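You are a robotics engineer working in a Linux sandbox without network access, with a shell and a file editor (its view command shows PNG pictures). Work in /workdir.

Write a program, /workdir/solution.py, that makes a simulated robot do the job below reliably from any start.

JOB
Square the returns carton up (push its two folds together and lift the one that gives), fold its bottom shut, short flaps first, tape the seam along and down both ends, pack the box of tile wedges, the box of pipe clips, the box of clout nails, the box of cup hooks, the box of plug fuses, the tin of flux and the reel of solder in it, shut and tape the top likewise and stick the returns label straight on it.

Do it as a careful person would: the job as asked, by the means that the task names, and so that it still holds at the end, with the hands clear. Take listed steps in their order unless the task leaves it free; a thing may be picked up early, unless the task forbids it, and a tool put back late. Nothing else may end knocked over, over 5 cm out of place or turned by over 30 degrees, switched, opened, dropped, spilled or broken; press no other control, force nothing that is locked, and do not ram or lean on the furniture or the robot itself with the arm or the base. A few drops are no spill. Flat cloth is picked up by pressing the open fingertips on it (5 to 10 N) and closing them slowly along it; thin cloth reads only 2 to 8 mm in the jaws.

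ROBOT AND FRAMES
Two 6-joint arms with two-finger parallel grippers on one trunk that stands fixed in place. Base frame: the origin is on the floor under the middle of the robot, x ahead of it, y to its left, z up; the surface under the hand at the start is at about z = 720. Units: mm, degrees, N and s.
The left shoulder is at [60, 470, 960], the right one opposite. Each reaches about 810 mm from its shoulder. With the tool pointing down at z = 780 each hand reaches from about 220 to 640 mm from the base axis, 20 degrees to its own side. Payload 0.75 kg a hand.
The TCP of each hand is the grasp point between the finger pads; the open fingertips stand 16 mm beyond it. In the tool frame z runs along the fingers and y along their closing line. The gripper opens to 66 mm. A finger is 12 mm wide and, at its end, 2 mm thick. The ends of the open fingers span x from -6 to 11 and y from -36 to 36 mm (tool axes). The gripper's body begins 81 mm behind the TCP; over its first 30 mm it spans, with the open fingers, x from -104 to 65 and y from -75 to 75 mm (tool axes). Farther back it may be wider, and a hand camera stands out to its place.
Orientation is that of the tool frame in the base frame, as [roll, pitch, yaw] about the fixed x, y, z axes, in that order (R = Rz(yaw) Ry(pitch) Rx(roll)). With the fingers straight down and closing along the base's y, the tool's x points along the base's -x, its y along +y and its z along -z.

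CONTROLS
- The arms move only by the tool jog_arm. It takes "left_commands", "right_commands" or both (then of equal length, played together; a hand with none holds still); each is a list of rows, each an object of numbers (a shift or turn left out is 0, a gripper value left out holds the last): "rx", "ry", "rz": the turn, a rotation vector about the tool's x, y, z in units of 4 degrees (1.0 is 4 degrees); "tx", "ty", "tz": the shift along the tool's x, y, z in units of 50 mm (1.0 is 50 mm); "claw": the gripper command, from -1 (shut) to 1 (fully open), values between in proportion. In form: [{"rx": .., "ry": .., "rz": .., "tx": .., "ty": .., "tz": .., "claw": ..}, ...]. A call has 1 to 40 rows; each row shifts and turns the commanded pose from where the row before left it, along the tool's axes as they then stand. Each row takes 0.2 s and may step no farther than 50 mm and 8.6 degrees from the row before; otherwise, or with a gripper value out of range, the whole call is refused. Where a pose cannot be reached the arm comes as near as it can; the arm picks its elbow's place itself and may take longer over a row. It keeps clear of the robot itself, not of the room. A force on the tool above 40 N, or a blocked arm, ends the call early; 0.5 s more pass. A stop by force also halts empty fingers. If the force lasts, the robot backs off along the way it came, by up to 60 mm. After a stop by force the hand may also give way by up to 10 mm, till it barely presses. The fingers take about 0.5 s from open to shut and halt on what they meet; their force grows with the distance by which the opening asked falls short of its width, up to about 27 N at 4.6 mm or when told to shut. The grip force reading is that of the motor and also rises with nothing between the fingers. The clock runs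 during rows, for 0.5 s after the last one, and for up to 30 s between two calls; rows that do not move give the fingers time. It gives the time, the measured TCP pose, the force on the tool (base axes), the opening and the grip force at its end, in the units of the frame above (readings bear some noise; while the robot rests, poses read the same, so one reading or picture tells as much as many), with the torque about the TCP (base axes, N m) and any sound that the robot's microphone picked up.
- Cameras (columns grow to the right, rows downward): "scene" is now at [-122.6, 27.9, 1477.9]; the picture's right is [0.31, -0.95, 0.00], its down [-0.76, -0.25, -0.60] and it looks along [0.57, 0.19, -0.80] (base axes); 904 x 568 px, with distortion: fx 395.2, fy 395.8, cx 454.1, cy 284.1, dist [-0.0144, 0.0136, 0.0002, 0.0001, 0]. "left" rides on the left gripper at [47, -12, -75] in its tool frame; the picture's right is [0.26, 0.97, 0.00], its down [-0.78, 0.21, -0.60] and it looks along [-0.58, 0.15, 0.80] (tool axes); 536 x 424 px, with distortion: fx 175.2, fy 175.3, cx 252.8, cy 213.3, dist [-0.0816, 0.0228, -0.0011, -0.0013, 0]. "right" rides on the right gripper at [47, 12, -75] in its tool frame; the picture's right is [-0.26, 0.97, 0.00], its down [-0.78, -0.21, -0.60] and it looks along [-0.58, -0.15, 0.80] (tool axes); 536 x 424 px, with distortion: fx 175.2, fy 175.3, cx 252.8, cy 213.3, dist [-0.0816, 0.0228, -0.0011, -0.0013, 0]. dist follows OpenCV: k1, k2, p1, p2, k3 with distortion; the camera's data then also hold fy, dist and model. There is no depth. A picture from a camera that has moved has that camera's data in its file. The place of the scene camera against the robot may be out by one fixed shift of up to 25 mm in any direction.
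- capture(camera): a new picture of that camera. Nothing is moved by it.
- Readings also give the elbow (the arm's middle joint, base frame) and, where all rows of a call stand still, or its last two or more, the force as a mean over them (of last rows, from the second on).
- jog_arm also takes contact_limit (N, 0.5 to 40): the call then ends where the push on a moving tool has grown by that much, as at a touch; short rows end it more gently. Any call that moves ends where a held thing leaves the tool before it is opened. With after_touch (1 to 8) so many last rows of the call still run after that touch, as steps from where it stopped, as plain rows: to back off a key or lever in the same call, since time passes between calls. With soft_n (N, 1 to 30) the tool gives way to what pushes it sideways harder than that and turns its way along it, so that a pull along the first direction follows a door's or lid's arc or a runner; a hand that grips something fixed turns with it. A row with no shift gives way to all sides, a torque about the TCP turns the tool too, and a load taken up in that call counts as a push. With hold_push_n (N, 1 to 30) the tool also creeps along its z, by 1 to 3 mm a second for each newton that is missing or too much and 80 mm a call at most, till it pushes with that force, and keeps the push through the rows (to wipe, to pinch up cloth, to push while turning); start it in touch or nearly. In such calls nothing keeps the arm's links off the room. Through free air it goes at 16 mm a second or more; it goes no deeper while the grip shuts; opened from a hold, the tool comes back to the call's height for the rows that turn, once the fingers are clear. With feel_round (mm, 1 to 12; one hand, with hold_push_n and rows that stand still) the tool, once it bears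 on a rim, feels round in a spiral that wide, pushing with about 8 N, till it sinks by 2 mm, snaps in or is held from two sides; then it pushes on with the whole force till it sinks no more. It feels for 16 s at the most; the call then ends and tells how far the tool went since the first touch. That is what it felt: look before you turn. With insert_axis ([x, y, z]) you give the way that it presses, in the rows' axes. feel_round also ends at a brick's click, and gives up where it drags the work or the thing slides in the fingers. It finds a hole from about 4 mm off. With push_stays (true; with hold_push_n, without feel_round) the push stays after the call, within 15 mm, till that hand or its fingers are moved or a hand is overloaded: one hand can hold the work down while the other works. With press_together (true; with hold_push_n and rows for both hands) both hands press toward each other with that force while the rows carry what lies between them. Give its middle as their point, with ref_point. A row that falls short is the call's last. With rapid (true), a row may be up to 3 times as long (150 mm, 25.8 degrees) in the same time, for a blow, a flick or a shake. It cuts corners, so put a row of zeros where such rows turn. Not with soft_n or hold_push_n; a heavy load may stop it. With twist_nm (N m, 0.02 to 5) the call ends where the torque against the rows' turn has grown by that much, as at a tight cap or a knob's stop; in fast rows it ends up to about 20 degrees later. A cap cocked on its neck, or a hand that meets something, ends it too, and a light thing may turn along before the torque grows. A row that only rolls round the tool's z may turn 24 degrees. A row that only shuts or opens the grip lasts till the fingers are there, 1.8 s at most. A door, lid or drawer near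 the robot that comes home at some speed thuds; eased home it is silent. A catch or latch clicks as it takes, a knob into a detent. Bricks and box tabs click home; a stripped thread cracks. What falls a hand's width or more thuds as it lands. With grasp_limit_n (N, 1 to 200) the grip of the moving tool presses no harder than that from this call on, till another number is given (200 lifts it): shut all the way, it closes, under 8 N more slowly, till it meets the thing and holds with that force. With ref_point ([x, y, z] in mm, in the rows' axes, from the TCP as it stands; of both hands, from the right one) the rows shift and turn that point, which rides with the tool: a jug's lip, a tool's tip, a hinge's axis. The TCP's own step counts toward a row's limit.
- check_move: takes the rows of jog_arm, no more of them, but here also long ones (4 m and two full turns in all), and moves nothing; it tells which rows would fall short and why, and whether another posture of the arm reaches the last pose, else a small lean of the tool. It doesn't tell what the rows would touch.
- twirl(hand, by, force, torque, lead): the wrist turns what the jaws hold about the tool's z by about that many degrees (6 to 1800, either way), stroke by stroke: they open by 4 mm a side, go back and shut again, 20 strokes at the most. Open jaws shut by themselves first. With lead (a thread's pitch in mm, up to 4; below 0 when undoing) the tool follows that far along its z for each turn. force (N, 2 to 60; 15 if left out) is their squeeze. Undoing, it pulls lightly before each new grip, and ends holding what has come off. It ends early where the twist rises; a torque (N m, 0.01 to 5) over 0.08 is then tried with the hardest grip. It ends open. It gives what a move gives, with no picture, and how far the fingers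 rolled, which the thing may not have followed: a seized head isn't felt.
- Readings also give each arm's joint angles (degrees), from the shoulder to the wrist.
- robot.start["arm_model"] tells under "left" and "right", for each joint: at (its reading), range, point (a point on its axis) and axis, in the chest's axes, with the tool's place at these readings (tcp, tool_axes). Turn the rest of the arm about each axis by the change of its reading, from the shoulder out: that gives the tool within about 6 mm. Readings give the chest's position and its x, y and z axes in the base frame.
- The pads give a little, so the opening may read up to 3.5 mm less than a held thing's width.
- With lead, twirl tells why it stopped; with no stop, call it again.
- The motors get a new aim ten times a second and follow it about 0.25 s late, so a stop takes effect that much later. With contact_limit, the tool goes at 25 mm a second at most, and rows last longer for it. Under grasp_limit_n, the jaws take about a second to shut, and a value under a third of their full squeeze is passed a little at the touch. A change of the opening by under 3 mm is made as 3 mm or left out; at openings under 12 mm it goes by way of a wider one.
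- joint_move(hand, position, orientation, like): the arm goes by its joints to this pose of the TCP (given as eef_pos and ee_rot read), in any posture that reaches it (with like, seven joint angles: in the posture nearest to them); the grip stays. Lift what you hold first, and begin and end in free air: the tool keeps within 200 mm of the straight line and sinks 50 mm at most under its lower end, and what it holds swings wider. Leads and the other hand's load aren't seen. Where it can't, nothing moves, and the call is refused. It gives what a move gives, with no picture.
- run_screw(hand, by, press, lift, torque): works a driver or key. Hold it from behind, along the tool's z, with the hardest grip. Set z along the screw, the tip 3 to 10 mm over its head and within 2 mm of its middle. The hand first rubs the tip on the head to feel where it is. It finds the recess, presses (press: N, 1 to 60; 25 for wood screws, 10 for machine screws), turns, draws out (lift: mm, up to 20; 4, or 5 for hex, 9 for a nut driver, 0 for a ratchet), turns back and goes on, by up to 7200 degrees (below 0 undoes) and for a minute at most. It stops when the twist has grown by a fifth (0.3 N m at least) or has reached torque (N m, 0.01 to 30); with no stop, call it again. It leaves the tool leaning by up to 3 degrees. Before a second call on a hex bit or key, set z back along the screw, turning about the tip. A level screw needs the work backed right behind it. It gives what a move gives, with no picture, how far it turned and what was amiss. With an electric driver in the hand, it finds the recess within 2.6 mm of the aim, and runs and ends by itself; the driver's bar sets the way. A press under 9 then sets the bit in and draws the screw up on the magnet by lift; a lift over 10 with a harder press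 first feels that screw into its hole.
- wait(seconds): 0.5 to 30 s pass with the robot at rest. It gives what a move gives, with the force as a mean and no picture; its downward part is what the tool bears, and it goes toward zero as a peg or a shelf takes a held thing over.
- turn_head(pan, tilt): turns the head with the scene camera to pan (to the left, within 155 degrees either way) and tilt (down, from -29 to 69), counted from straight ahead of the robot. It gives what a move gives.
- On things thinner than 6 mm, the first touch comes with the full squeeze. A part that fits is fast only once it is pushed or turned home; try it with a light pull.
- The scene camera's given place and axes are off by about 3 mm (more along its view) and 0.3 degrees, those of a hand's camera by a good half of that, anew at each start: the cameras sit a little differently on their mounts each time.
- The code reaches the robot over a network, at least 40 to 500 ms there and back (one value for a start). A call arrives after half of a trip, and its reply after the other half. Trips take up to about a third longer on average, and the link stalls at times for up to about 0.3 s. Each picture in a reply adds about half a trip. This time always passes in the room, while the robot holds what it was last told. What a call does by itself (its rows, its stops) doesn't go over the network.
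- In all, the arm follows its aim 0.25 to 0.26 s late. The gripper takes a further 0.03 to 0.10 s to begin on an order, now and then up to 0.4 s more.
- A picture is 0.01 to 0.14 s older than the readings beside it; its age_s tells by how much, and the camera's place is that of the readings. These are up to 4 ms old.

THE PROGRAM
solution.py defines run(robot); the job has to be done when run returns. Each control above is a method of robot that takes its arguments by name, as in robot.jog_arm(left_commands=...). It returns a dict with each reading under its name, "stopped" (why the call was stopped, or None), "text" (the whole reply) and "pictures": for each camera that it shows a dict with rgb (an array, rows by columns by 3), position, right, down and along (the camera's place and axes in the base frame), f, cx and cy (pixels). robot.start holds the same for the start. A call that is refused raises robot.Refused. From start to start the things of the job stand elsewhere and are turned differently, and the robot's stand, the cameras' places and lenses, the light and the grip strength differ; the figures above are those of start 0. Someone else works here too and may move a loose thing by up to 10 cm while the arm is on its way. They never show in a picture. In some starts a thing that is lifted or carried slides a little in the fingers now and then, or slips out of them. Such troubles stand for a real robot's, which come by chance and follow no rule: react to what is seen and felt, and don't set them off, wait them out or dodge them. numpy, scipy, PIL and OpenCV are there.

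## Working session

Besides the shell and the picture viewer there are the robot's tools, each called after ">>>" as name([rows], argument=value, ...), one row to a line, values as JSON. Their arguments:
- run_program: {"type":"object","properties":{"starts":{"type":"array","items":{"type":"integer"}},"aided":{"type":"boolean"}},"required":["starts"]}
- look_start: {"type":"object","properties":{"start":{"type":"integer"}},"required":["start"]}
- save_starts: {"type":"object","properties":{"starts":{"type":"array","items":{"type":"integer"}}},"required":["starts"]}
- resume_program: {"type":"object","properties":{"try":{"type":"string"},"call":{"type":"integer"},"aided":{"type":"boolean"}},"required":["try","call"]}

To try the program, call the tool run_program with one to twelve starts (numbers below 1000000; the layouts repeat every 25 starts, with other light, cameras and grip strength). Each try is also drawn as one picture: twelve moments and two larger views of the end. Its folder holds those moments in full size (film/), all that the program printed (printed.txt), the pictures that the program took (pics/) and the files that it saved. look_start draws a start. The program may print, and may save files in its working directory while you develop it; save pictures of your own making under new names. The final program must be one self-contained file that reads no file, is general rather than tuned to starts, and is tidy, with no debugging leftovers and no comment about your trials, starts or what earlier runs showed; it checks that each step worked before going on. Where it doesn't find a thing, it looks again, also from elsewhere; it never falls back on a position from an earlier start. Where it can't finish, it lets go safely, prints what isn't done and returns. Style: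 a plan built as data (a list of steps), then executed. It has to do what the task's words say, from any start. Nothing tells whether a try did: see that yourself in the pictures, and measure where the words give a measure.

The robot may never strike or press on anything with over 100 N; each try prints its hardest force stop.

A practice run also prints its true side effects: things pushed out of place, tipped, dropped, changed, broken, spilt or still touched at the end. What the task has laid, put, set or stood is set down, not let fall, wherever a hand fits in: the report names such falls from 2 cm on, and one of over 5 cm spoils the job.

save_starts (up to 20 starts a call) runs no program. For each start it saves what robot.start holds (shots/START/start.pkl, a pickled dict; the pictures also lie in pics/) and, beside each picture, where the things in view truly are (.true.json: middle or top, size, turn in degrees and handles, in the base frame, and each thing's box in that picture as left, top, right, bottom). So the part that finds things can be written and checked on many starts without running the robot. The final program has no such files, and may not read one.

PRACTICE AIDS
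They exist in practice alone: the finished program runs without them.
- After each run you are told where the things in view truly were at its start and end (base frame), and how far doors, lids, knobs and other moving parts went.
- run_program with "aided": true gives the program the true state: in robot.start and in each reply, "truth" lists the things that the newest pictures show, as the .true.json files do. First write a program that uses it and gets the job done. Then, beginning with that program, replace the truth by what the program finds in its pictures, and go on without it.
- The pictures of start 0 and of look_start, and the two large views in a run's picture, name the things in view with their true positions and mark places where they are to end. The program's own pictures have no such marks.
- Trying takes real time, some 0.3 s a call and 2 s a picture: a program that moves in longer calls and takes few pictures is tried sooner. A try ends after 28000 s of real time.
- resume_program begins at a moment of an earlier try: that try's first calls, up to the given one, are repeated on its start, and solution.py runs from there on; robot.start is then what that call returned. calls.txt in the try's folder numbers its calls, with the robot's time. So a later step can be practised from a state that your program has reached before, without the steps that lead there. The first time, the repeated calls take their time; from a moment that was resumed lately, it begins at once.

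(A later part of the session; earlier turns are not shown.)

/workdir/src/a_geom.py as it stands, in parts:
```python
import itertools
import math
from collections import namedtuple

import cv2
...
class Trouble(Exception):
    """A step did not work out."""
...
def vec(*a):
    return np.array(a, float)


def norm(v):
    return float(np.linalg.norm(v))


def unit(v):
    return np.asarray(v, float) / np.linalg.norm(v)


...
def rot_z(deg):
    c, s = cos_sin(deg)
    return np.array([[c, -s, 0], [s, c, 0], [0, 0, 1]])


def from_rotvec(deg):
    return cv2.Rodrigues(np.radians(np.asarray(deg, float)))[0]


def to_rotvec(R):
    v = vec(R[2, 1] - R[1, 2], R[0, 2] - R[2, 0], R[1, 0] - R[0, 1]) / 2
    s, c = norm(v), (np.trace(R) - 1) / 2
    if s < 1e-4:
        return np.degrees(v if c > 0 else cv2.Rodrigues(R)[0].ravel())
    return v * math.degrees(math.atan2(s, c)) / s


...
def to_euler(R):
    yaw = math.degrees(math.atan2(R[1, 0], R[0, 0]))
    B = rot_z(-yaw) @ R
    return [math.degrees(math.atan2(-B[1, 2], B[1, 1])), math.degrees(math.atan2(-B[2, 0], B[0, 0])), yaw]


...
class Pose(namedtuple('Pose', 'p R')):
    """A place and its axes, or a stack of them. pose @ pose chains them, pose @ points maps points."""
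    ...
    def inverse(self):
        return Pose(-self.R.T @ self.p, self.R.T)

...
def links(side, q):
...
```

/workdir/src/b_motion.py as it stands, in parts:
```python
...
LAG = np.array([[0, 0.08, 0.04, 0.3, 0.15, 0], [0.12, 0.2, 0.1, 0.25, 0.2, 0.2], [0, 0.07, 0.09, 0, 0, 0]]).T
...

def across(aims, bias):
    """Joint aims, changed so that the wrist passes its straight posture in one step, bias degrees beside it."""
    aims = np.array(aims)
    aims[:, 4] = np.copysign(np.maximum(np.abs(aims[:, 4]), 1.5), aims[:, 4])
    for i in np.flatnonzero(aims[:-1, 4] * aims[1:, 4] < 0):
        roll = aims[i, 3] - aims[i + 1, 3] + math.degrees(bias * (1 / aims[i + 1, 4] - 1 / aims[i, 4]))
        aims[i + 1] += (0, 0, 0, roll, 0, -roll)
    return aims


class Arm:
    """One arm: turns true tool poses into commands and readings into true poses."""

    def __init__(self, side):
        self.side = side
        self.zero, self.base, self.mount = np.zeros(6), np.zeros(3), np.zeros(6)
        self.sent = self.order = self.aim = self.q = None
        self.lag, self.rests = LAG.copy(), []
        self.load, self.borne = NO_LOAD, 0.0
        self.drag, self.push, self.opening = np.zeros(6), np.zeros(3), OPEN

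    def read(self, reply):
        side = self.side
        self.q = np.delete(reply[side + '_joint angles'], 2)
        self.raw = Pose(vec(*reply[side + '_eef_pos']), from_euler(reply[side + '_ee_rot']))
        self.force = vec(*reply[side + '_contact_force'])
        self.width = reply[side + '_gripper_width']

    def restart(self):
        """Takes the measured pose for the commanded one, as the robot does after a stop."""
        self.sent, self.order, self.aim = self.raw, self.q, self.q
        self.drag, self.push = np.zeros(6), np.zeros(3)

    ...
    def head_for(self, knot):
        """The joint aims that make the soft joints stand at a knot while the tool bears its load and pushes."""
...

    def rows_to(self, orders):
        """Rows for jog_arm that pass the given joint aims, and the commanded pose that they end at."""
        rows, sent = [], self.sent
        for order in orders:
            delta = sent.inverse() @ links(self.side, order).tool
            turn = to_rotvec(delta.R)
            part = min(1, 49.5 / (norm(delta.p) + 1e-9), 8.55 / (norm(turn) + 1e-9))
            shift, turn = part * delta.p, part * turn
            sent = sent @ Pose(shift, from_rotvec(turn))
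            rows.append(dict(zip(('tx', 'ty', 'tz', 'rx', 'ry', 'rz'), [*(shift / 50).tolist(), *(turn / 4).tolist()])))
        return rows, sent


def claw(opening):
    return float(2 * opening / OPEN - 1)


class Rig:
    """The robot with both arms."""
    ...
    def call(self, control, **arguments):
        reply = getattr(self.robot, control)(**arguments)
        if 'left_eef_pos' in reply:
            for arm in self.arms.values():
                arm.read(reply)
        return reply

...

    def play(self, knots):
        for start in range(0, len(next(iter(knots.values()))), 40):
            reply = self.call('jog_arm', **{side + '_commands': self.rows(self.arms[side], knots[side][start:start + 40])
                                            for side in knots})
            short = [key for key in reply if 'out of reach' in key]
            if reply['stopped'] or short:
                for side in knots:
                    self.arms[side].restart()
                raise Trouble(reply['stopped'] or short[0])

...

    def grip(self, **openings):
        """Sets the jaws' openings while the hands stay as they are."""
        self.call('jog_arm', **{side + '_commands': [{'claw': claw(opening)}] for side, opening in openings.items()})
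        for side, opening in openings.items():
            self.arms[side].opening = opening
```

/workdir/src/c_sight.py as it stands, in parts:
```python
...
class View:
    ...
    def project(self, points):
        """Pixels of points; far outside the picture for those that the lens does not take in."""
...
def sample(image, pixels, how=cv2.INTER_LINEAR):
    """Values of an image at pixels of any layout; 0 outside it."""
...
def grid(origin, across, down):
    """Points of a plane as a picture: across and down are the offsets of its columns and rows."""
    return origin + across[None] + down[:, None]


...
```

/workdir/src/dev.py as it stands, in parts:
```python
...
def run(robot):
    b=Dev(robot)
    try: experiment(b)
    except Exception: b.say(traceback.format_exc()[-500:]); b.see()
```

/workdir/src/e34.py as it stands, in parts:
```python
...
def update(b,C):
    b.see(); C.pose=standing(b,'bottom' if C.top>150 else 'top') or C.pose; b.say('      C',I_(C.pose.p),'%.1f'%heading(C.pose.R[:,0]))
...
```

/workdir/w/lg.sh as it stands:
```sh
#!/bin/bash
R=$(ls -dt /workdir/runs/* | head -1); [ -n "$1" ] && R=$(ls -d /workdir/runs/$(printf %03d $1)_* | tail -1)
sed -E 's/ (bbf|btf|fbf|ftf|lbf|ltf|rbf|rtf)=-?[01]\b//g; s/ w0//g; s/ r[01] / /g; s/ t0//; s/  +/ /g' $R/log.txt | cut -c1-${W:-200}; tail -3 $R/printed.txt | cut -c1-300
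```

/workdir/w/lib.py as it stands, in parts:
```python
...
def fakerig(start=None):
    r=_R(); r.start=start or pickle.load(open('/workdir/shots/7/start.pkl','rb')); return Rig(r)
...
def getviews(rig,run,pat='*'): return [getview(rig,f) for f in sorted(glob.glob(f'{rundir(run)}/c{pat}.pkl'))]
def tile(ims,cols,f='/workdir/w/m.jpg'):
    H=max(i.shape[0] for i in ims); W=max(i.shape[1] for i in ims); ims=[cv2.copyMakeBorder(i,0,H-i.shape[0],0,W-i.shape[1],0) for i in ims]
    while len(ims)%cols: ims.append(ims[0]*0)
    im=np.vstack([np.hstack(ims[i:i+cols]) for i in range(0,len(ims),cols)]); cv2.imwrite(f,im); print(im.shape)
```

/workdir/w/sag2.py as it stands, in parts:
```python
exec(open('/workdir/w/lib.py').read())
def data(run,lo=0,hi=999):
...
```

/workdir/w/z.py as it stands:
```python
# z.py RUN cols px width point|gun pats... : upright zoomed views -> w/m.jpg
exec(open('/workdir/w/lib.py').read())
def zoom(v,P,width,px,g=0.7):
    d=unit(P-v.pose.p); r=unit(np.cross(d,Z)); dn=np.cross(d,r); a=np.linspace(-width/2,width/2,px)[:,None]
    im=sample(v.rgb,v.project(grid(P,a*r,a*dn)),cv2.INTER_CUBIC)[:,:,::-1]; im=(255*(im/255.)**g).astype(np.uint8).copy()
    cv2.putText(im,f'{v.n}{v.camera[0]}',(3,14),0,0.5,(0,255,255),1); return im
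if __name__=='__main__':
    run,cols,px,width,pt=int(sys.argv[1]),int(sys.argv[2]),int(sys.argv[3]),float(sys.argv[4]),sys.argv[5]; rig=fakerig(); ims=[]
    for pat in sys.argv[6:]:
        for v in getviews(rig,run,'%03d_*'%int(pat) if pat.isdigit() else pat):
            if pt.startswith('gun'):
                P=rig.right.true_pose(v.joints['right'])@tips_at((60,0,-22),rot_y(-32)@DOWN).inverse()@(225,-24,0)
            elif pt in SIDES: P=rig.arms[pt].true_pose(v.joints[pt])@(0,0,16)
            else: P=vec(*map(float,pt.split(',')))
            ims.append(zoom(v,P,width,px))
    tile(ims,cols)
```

```bash
cd /workdir; W=260 w/lg.sh | sed -E 's/ None .*//'
```

```text
2 L 426,195,944 e 2,-1,3 F 0,0,1 w66
sync 0.9 [ 0. 0.3 0. -2. -0.1 2.1]
[] [ 40.5 1.5 126. 115.9 2.2 7.9] [409.8 162.2 957.1] [419.05197566 180.7660726 946.37921981] [410.48414978 159.85265055 970.53025387]
[] [ 40.5 1.4 126. 115.2 2.2 8.4] [409.7 162.2 957.2]
[] [ 40.5 0.2 126.5 109.6 2.2 14. ] [407. 164.1 963.1]
[] [ 40.5 0.2 126.5 106.5 2.3 17.2] [406.5 163.8 962.9]
[] [4.050e+01 1.000e-01 1.264e+02 1.043e+02 2.300e+00 1.920e+01] [406.7 163.6 963.6]
sync 1.1 [ 0. 0.3 0.5 0.8 0.5 -1.5]
sync 1.2 [ 0. 0.4 0.5 0. -0.1 0. ]
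sync 1.1 [-0.1 0.4 0.4 -1.7 0.7 1.5]
sync 5.8 [ 0.1 1.6 0.8 -0.6 -0.3 0.4]
sync 3.8 [ 0.4 0.3 0.1 -2.2 -0.2 2. ]
sync 2.0 [-0.3 1.6 0.1 1.8 0.1 -2. ]
sync 2.0 [ 0. 0.4 0.8 3.9 0.1 -3.9]
sync 2.7 [-0.1 1.5 -0.1 1.8 0. -1.3]
sync 5.5 [ 0.3 1.3 0.8 -0.6 -0.2 0.7]
sync 3.0 [ 0.2 0.3 0.9 1.2 0. -1.4]
sync 1.3 [-0. 0.3 -0.3 0.7 -0.2 -0.7]
sync 5.0 [-0.1 1.7 0.6 -1.9 0. 1.9]
sync 2.2 [ 0. 0.2 -0.2 3.8 -0.2 -3.9]
bad 0
```

```bash
cd /workdir; python3 - <<'E'
s=open('src/b_motion.py').read()
a=s.index('def across('); b=s.index('class Arm:')
s=s[:a]+'''def across(orders):
    """Joint aims of the arms (row, arm, joint), changed so that a wrist passes its straight posture in one pure step.

    Returns them without the first, and the row that each stems from."""
    orders[..., 4] = np.copysign(np.maximum(np.abs(orders[..., 4]), 2), orders[..., 4])
    out, stems = [], []
    for i, (a, b) in enumerate(zip(orders, orders[1:])):
        passing = a[:, 4] * b[:, 4] < 0
        for end in (a, b) if passing.any() else ():
            out.append((a + b) / 2)
            out[-1][passing, 4] = np.copysign(2, end[passing, 4])
        out.append(b)
        stems += [i] * (len(out) - len(stems))
    return np.array(out), stems


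'''+s[b:]
a=s.index('    def rows_to(self'); b=s.index('def claw(')
s=s[:a]+'''    def row(self, order, opening):
        """The row for jog_arm that leads on to the given joint aims."""
        delta = self.sent.inverse() @ links(self.side, order).tool
        turn = to_rotvec(delta.R)
        part = min(1, 49.5 / (norm(delta.p) + 1e-9), 8.55 / (norm(turn) + 1e-9))
        shift, turn = part * delta.p, part * turn
        self.sent, self.order = self.sent @ Pose(shift, from_rotvec(turn)), order
        row = dict(zip(('tx', 'ty', 'tz', 'rx', 'ry', 'rz'), [*(shift / 50).tolist(), *(turn / 4).tolist()]))
        if opening is not None:
            row['claw'], self.opening = claw(opening), opening
        return row


'''+s[b:]
a=s.index('    def play(self'); b=s.index('    def grip(self')
s=s[:a]+'''    def play(self, knots, tries=3):
        """Sends one row for each knot. An arm that sticks at its straight wrist goes on from there."""
        arms = [self.arms[side] for side in knots]
        orders = [[arm.order] + [arm.head_for(knot) for knot in knots[arm.side]] for arm in arms]
        orders, stems = across(np.array(orders).swapaxes(0, 1))
        for start in range(0, len(orders), 40):
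            rows = list(zip(orders, stems))[start:start + 40]
            reply = self.call('jog_arm', **{arm.side + '_commands': [arm.row(order[i], knots[arm.side][stem].opening)
                                                                    for order, stem in rows] for i, arm in enumerate(arms)})
            short = [text for key, text in reply.items() if 'out of reach' in key]
            if not reply['stopped'] and not short:
                continue
            for arm in arms:
                arm.restart()
            if reply['stopped'] or tries == 1 or all(abs(arm.q[4]) > 5 for arm in arms):
                raise Trouble(reply['stopped'] or 'an arm fell short at ' + short[0])
            stem = rows[int(re.search(r'\\d+', short[0]).group()) - 1][1]
            return self.play({side: run[stem:] for side, run in knots.items()}, tries - 1)

    def pin(self, side):
        """Tells the robot an arm's present aim outright, so that it is known exactly again."""
        arm = self.arms[side]
        pose = links(side, arm.order).tool
        self.call('joint_move', hand=side, position=pose.p.tolist(), orientation=to_euler(pose.R),
                  like=np.insert(arm.order, 2, 0).tolist())
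        arm.sent, arm.exact = pose, True

'''+s[b:]
s=s.replace("        self.sent, self.order, self.aim = self.raw, self.q, self.q\n","        self.sent, self.order, self.aim, self.exact = self.raw, self.q, self.q, False\n")
s=s.replace("        self.lag, self.rests = LAG.copy(), []\n","        self.lag, self.rests, self.exact = LAG.copy(), [], False\n")
open('src/b_motion.py','w').write(s)
s=open('src/a_geom.py').read().replace('import math\n','import math\nimport re\n'); open('src/a_geom.py','w').write(s)
E
cat > w/t1.py <<'E'
exec(open('/workdir/w/lib.py').read())
ims=[]
for d in sorted(glob.glob('runs/05[03]_*')):
    V=getviews(fakerig(),d,'*scene')
    if len(V)<3: continue
    v=V[1]; ims.append(cv2.resize(v.rgb[120:420,170:800,::-1],None,fx=.66,fy=.66,interpolation=cv2.INTER_AREA)); cv2.putText(ims[-1],d[-7:],(3,14),0,0.5,(0,255,255),1)
tile(ims,3)
E
python3 w/t1.py
```

```text
(594, 1248, 3)
```

View /workdir/w/m.jpg

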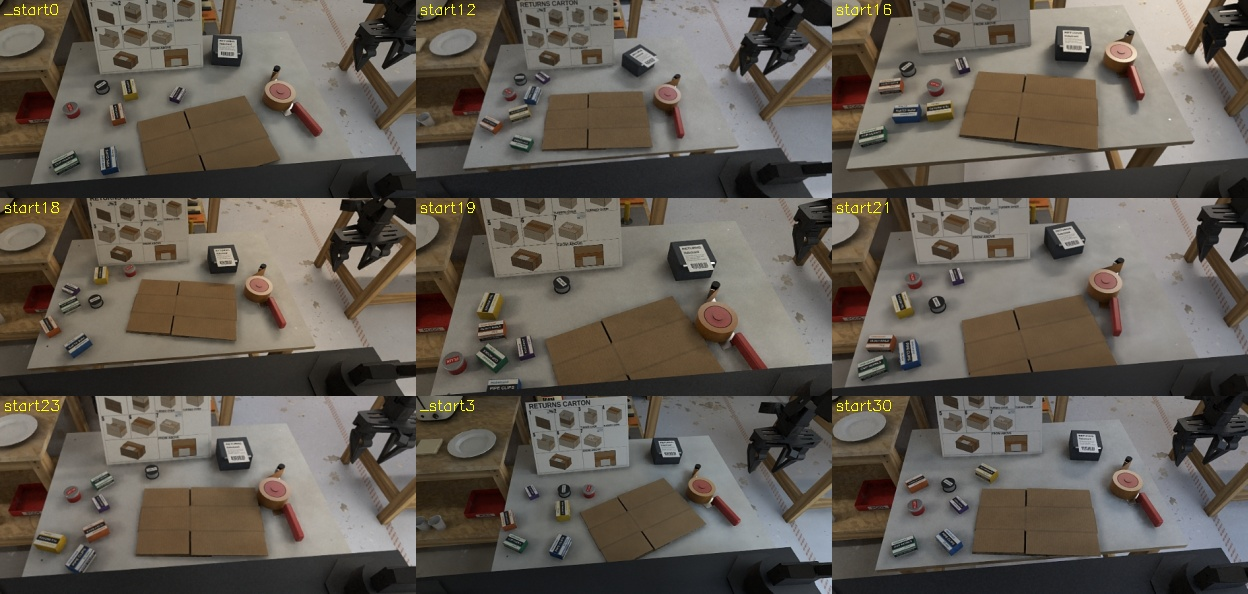

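```bash
cd /workdir; cat > w/t1.py <<'E'
exec(open('/workdir/w/z.py').read().split("if __name__")[0])
names=['box of tile wedges','box of pipe clips','box of clout nails','box of cup hooks','box of plug fuses','tin of flux','reel of solder']
ims=[]
for d in('runs/050_start0','runs/053_start21'):
    V=getviews(fakerig(),d); S=[v for v in V if v.camera=='scene'][1]; T=S.truth; V=[v for v in V if v.n>S.n and v.camera!='scene']
    a=np.linspace(-55,55,170)[:,None]; r1=[];r2=[]
    for n in names:
        t=T[n]; P=vec(*t['centre']); R=rot_z(t['yaw']); v=min([v for v in V if 30<v.project(P)[1]<230 and 60<v.project(P)[0]<470],key=lambda v:norm(v.pose.p-P))
        im=sample(v.rgb,v.project(grid(P+t['size'][2]/2*Z,a*R[:,0],-a*R[:,1])),cv2.INTER_CUBIC)[:,:,::-1].copy(); w,h=[int(s/110*85) for s in t['size'][:2]]
        for sx in(1,-1):
            for sy in(1,-1): cv2.circle(im,(85+sx*w,85+sy*h),1,(0,255,255),-1)
        r1.append(im); r2.append(zoom(S,P,130,170,1))
    ims+=r1+r2
tile(ims,7)
E
python3 w/t1.py
```

```text
(680, 1190, 3)
```

View /workdir/w/m.jpg

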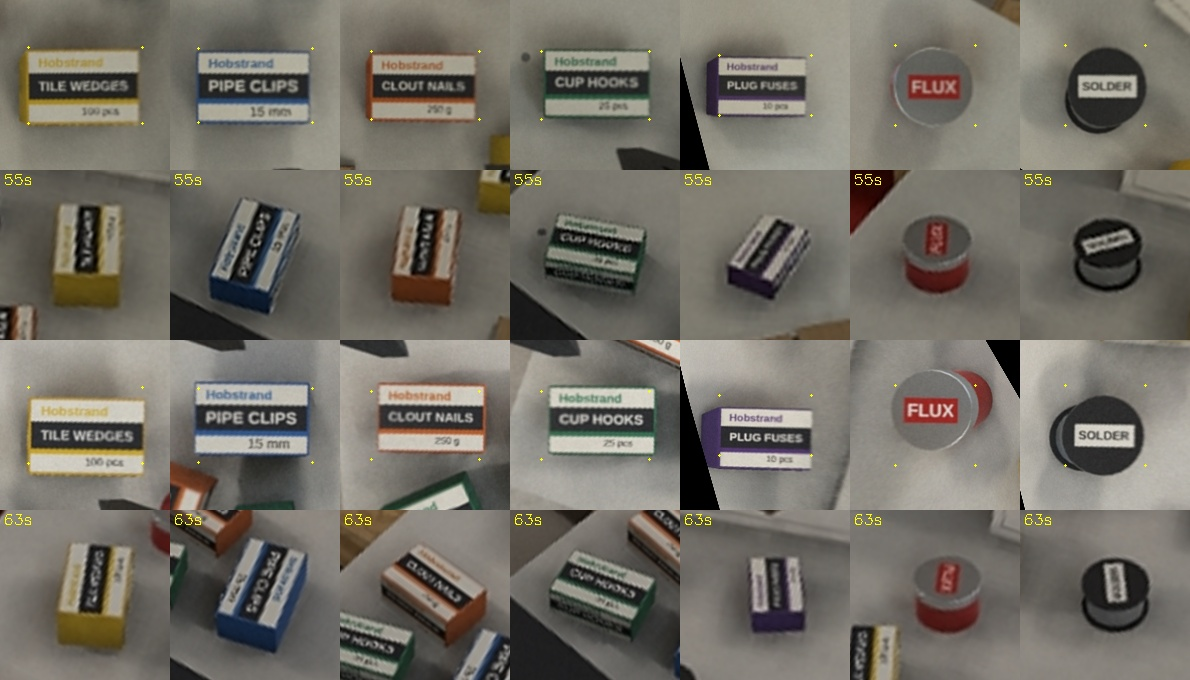

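```bash
cd /workdir; cat > w/col.py <<'E'
exec(open('/workdir/w/lib.py').read())
from collections import defaultdict
D=defaultdict(list)
for d in sorted(glob.glob('runs/05[03]_*')):
    V=getviews(fakerig(),d)
    SS=[v for v in V if v.camera=='scene']
    if len(SS)<3: continue
    T={}
    for v in SS: T.update(v.truth)
    G=grid(vec(300,-420,720),np.arange(0,750,8)[:,None]*Y,np.arange(0,380,8)[:,None]*X).reshape(-1,3)
    W={}
    for c in('scene','left','right'):
        m=[]
        for v in V:
            if v.camera==c:
                s=sample(v.rgb,v.project(G)).astype(float); s=s[(s.min(1)>65)&(s.max(1)<1.35*s.min(1))]
                if len(s)>300: m.append(np.median(s,0))
        m=np.array(m); W[c]=np.median(m,0); 
        if c!='right': print(d[-7:],c,W[c],'G range',m[:,1].min(),m[:,1].max(),'chroma sd',np.log(m[:,[0,2]]/m[:,1:2]).std(0).round(3))
    def add(k,P,n,vs):
        for v in vs:
            if unit(v.pose.p-P)@n<0.35 or (v.camera!='scene' and (norm(v.pose.p-P)>260 or not 20<v.project(P)[1]<190 or not 30<v.project(P)[0]<500)): continue
            if v.camera=='scene' and P[0]<235: continue
            s=np.log((sample(cv2.blur(v.rgb,(2,2)),v.project(P[None]))[0]+4.)/(W[v.camera]+4)); D[k].append([s[0]-s[1],s[2]-s[1],s.mean()])
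    vs=[SS[1]]+[v for v in V if v.n>SS[1].n and v.camera!='scene']
    for n,t in T.items():
        if 'centre' not in t: continue
        P=Pose(vec(*t['centre']),rot_z(t['yaw']))
        if n.startswith('box'):
            L,Wd,H=vec(*t['size'])/2
            for s in(1,-1): add(n,P@(s*L,0,0),s*P.R[:,0],vs); add('white',P@(-s*L*.6*0+L*.6,Wd*.65,H),Z,vs[1:])
        if 'flux' in n:
            for a in range(0,360,60): add(n,P@(rot_z(a)@vec(26,0,-4)),P.R@rot_z(a)[:,0],vs); add('lid',P@(0,17,17),Z,vs[:1])
        if 'solder' in n:
            for s in(1,-1): add('reel',P@(0,16*s,14),Z,vs[:1])
        if n=='returns label': add('label',P@(0,-5,0),Z,vs); add('feeder',P@(0,72,0),Z,vs);  add('feeder',P@(50,40,0),Z,vs)
        if 'gun' in n:
            P=Pose(vec(*t['handles'][0]),rot_z(t['yaw']))
            for u in(-30,0,30): add('handle',P@(u,0,15),Z,vs)
            for a in range(0,360,60): add('hub',P@(vec(133,25,25)+22*rot_z(a)[:,0]),Z,vs); add('rolltop',P@(vec(133,25,25)+46*rot_z(a)[:,0]),Z,vs[:1]); add('rollside',P@(vec(133,25,5)+54*rot_z(a)[:,0]),P.R@rot_z(a)[:,0],vs)
    t=T['returns carton']; P=Pose(vec(*t['centre']),rot_z(t['yaw']))
    for x in(-80,0,80,160,240):
        for y in(-90,0,90): add('card',P@(x,y,10),Z,vs)
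for k,a in D.items():
    a=np.array(a); print('%-20s'%k,len(a),*[np.percentile(a[:,i],(10,50,90)) for i in range(3)])
E
python3 w/col.py
```

```text
_start0 scene [119. 116. 106.] G range 116.0 119.0 chroma sd [0. 0.]
_start0 left [140. 137. 124.] G range 128.0 150.0 chroma sd [0.   0.01]Traceback (most recent call last):
  File "/workdir/w/col.py", line 28, in <module>
    P=Pose(vec(*t['centre']),rot_z(t['yaw']))
                                   ~^^^^^^^
KeyError: 'yaw'
```

```bash
cd /workdir; sed -i "s/if 'centre' not in t: continue/if 'centre' not in t or 'yaw' not in t: continue/" w/col.py; python3 w/col.py
```

```text
_start0 scene [119. 116. 106.] G range 116.0 119.0 chroma sd [0. 0.]
_start0 left [140. 137. 124.] G range 128.0 150.0 chroma sd [0.   0.01]
start12 scene [123. 122. 119.] G range 122.0 125.0 chroma sd [0. 0.]
start12 left [135. 135. 133.] G range 122.0 153.0 chroma sd [0.01 0.01]
start16 scene [144. 138. 125.] G range 138.0 138.0 chroma sd [0. 0.]
start16 left [162.5  154.5  143.75] G range 144.0 167.0 chroma sd [0.01 0.01]
start18 scene [134. 124. 107.] G range 123.0 124.0 chroma sd [0. 0.]
start18 left [181. 175. 160.] G range 157.0 196.0 chroma sd [0. 0.]
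start19 scene [121. 116. 105.] G range 116.0 118.0 chroma sd [0. 0.]
start19 left [139. 133. 124.] G range 122.0 143.0 chroma sd [0.01 0.  ]
start21 scene [136. 131. 125.] G range 131.0 134.0 chroma sd [0. 0.]
start21 left [169.5 166.  159.5] G range 142.0 184.0 chroma sd [0.01 0.01]
start23 scene [125. 120. 113.] G range 120.0 127.0 chroma sd [0. 0.]
start23 left [146.  143.5 140.5] G range 120.0 151.0 chroma sd [0.01 0.01]
_start3 scene [101. 103. 101.] G range 103.0 106.0 chroma sd [0. 0.]
_start3 left [135. 136. 132.] G range 126.0 153.0 chroma sd [0.01 0.01]
start30 scene [119. 121. 123.] G range 121.0 126.0 chroma sd [0. 0.]
start30 left [130. 133. 136.] G range 125.0 157.0 chroma sd [0.01 0.01]
white                178 [-0.01 -0.    0.02] [-0.06 -0.01  0.01] [-0.38  0.17  0.25]
box of tile wedges   15 [0.08 0.18 0.22] [-1.14 -1.02 -0.43] [-1.11 -0.75 -0.54]
box of pipe clips    5 [-0.54 -0.54 -0.41] [0.42 0.52 0.54] [-1.34 -1.15 -1.  ]
box of clout nails   7 [0.58 0.62 0.65] [-0.56 -0.55 -0.47] [-1.   -0.88 -0.82]
box of plug fuses    15 [0.2  0.23 0.28] [0.43 0.55 0.61] [-1.32 -1.07 -0.78]
lid                  54 [-0.01  0.    0.54] [-0.02 -0.    0.02] [-0.67 -0.44 -0.23]
tin of flux          36 [0.26 0.92 1.02] [-0.06 -0.03  0.01] [-1.39 -1.15 -0.73]
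reel                 18 [-0.02  0.01  0.02] [-0.02  0.02  0.04] [-1.43 -1.29 -0.99]
label                18 [-0.03 -0.02 -0.  ] [0.01 0.02 0.04] [0.17 0.29 0.37]
feeder               26 [-0.09 -0.05 -0.02] [0.04 0.08 0.13] [-0.77 -0.69 -0.51]
handle               42 [0.44 0.71 1.  ] [-0.05 -0.02  0.01] [-1.02 -0.35 -0.14]
hub                  76 [0.22 0.4  0.99] [-0.08 -0.    0.04] [-1.01 -0.18  0.02]
rolltop              54 [0.07 0.14 0.24] [-0.23 -0.08 -0.03] [-0.15  0.14  0.34]
rollside             27 [0.36 0.4  0.44] [-0.78 -0.62 -0.52] [-1.36 -1.11 -0.83]
card                 140 [0.17 0.2  0.21] [-0.31 -0.29 -0.26] [-0.51 -0.45 -0.37]
box of cup hooks     7 [-0.66 -0.6  -0.33] [-0.26 -0.2  -0.12] [-1.26 -0.98 -0.83]
```

```bash
cd /workdir; sed -n 1,200p src/e12.py | cut -c1-260; echo; cat src/e13.py | cut -c1-260
```

```text
def carton(b):
    t=b.T['returns carton']; return Pose(vec(*t['centre'][:2],TABLE),rot_z(t['yaw']+90))
def stop(K,th,F=0,gap=0,up=0,pitch=0):
    c,s=cos_sin(th); d=np.interp(th,(30,65,92),(-3,6,28)); tilt=np.interp(th,(60,92),(26,45))
    p=vec(0,120-max(d,0)*c+2+4*s*(th>30)+gap,4+d*s+up) if th>30 else vec(0,122+gap,1+up)
    return Way(tips_at(K@p,K.R@rot_x(-tilt)@rot_y(-pitch)@DOWN),SHUT,K.R@vec(0,-F,-2*(th<30 and F>0)))
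def vee(K,th,Fy=0,Fz=0,gap=0,up=0,pitch=0,tau=20):
    c,s=cos_sin(th); top=11+170*s; lap=min(66*cos_sin(tau)[1],top-1)
    y=-120-170*c-3.5*s+lap*min(c/s,cos_sin(tau+5)[1]/cos_sin(tau+5)[0])*min(1,th/9)**2
    R=K.R@rot_x(tau)@rot_y(-pitch)@DOWN
    return Way(tips_at(K@(0,y-gap,top-lap+up)+33*R[:,1],R),OPEN,K.R@vec(0,Fy,-Fz))
def experiment(b):
    b.jump('left',Pose(vec(330,350,950),DOWN)); b.jump('right',Pose(vec(330,-450,950),DOWN))
    b.call('turn_head',pan=-10,tilt=50); b.grip(left=SHUT); b.see()
    b.T.setdefault('returns carton',dict(centre=[390,-75,722],yaw=-90,seen=0))
    K=carton(b); b.move(left=stop(K,2,0,10,60),right=vee(K,2,0,0,10,60))
    b.move(step=10,left=[stop(K,2,0,8,12),stop(K,2,0,8,1)],right=[vee(K,2,0,0,8,12),vee(K,2,0,0,8,1)])
    b.move(step=5,left=[stop(K,2),stop(K,2,22)],right=[vee(K,2),vee(K,2,22,1)])
    b.move(step=4,left=[stop(K,2,22)],right=[vee(K,4,22,0,0,5),vee(K,9,22,0,0,8)]); b.see()
    f=lambda t:max(4,3/cos_sin(t)[1]); g=lambda t:np.interp(t,(10,50,80,92,110),(1,2,3,8,8))
    for ths in((12,15,20,25,30,40,50),(60,70,80,86,92)):
        b.move(step=10,turn=3,left=[stop(K,t,f(t)*(t<85)) for t in ths],right=[vee(K,t,f(t),g(t),pitch=t/6) for t in ths]); b.see()
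    b.move(step=15,left=[stop(K,92,0,25,30),stop(K,92,0,120,150)]); b.see()
    b.move(left=Pose(vec(330,350,950),DOWN))
    for hold in(10,0):
        b.move(step=10,right=[vee(K,t,2,7,pitch=15) for t in(92,100,110,120,127,133)]); b.see()
        if hold: b.call('wait',seconds=hold); b.see()
        b.move(step=10,right=[vee(K,t,1,4,pitch=15) for t in(127,120,110,100,90,80)]+[vee(K,t,0,0,5,5,pitch=15) for t in(70,60)]); b.see()

def carton(b):
    t=b.T['returns carton']; return Pose(vec(*t['centre'][:2],TABLE),rot_z(t['yaw']+90))
def stop(K,th,F=0,gap=0,up=0,pitch=0):
    c,s=cos_sin(th); d=np.interp(th,(30,65,92),(-3,6,28)); tilt=np.interp(th,(60,92),(26,45))
    p=vec(0,120-max(d,0)*c+2+4*s*(th>30)+gap,4+d*s+up) if th>30 else vec(0,122+gap,1+up)
    return Way(tips_at(K@p,K.R@rot_x(-tilt)@rot_y(-pitch)@DOWN),SHUT,K.R@vec(0,-F,-2*(th<30 and F>0)))
def vee(K,th,Fy=0,Fz=0,gap=0,up=0,pitch=0,tau=20):
    c,s=cos_sin(th); top=11+170*s; lap=min(66*cos_sin(tau)[1],top-1)
    y=-120-170*c-3.5*s+lap*min(c/s,cos_sin(tau+5)[1]/cos_sin(tau+5)[0])*min(1,th/9)**2
    R=K.R@rot_x(tau)@rot_y(-pitch)@DOWN
    return Way(tips_at(K@(0,y-gap,top-lap+up)+33*R[:,1],R),OPEN,K.R@vec(0,Fy,-Fz))

def parts(b):
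    for n,t in b.T.items():
        if t['seen']==b.n and 'flap' in n: b.say('     ',n[15:],I_(t['pivot']),t['axis'],t['now'])
def experiment(b):
    K=carton(b)
    b.move(step=10,right=[vee(K,t,1,4,pitch=15) for t in(127,120,110,100,90)]+[vee(K,90,0,0,0,5,pitch=15),vee(K,90,0,0,40,25,pitch=15),vee(K,90,0,0,80,60,pitch=15)]); b.see()
    b.call('wait',seconds=5); b.see()
    K=carton(b); th=180-b.T['returns carton back wall']['now']; y=-170*cos_sin(th)[0]
    def P(x,z,p,yaw=0,dy=0): return tips_at(K@(rot_z(yaw)@vec(x,y,z)+dy*Y),K.R@rot_z(yaw)@frame(rot_y(p)@X,x=-Y))
    b.jump('right',P(-170,260,15)); b.move(right=P(-165,180,15)); b.see('right'); b.move(step=10,right=P(-107,172,15)); b.see('right'); b.grip(right=SHUT); b.see()
    h=lambda a:244*cos_sin(a)[1]+176*cos_sin(a)[0]
    b.move(step=15,right=[P(-107+194*a/90,h(a)+12,15+a*60/90,0,-a) for a in(10,20,30,45)]); b.see(); parts(b)
    b.move(step=15,right=[P(-107+194*a/90,315,15+a*60/90,-(a-45),-a) for a in(60,75,90)]); b.see(); parts(b)
    b.move(step=15,right=[P(87,315,75,a,-90) for a in(-60,-90)]); b.see(); parts(b)
```

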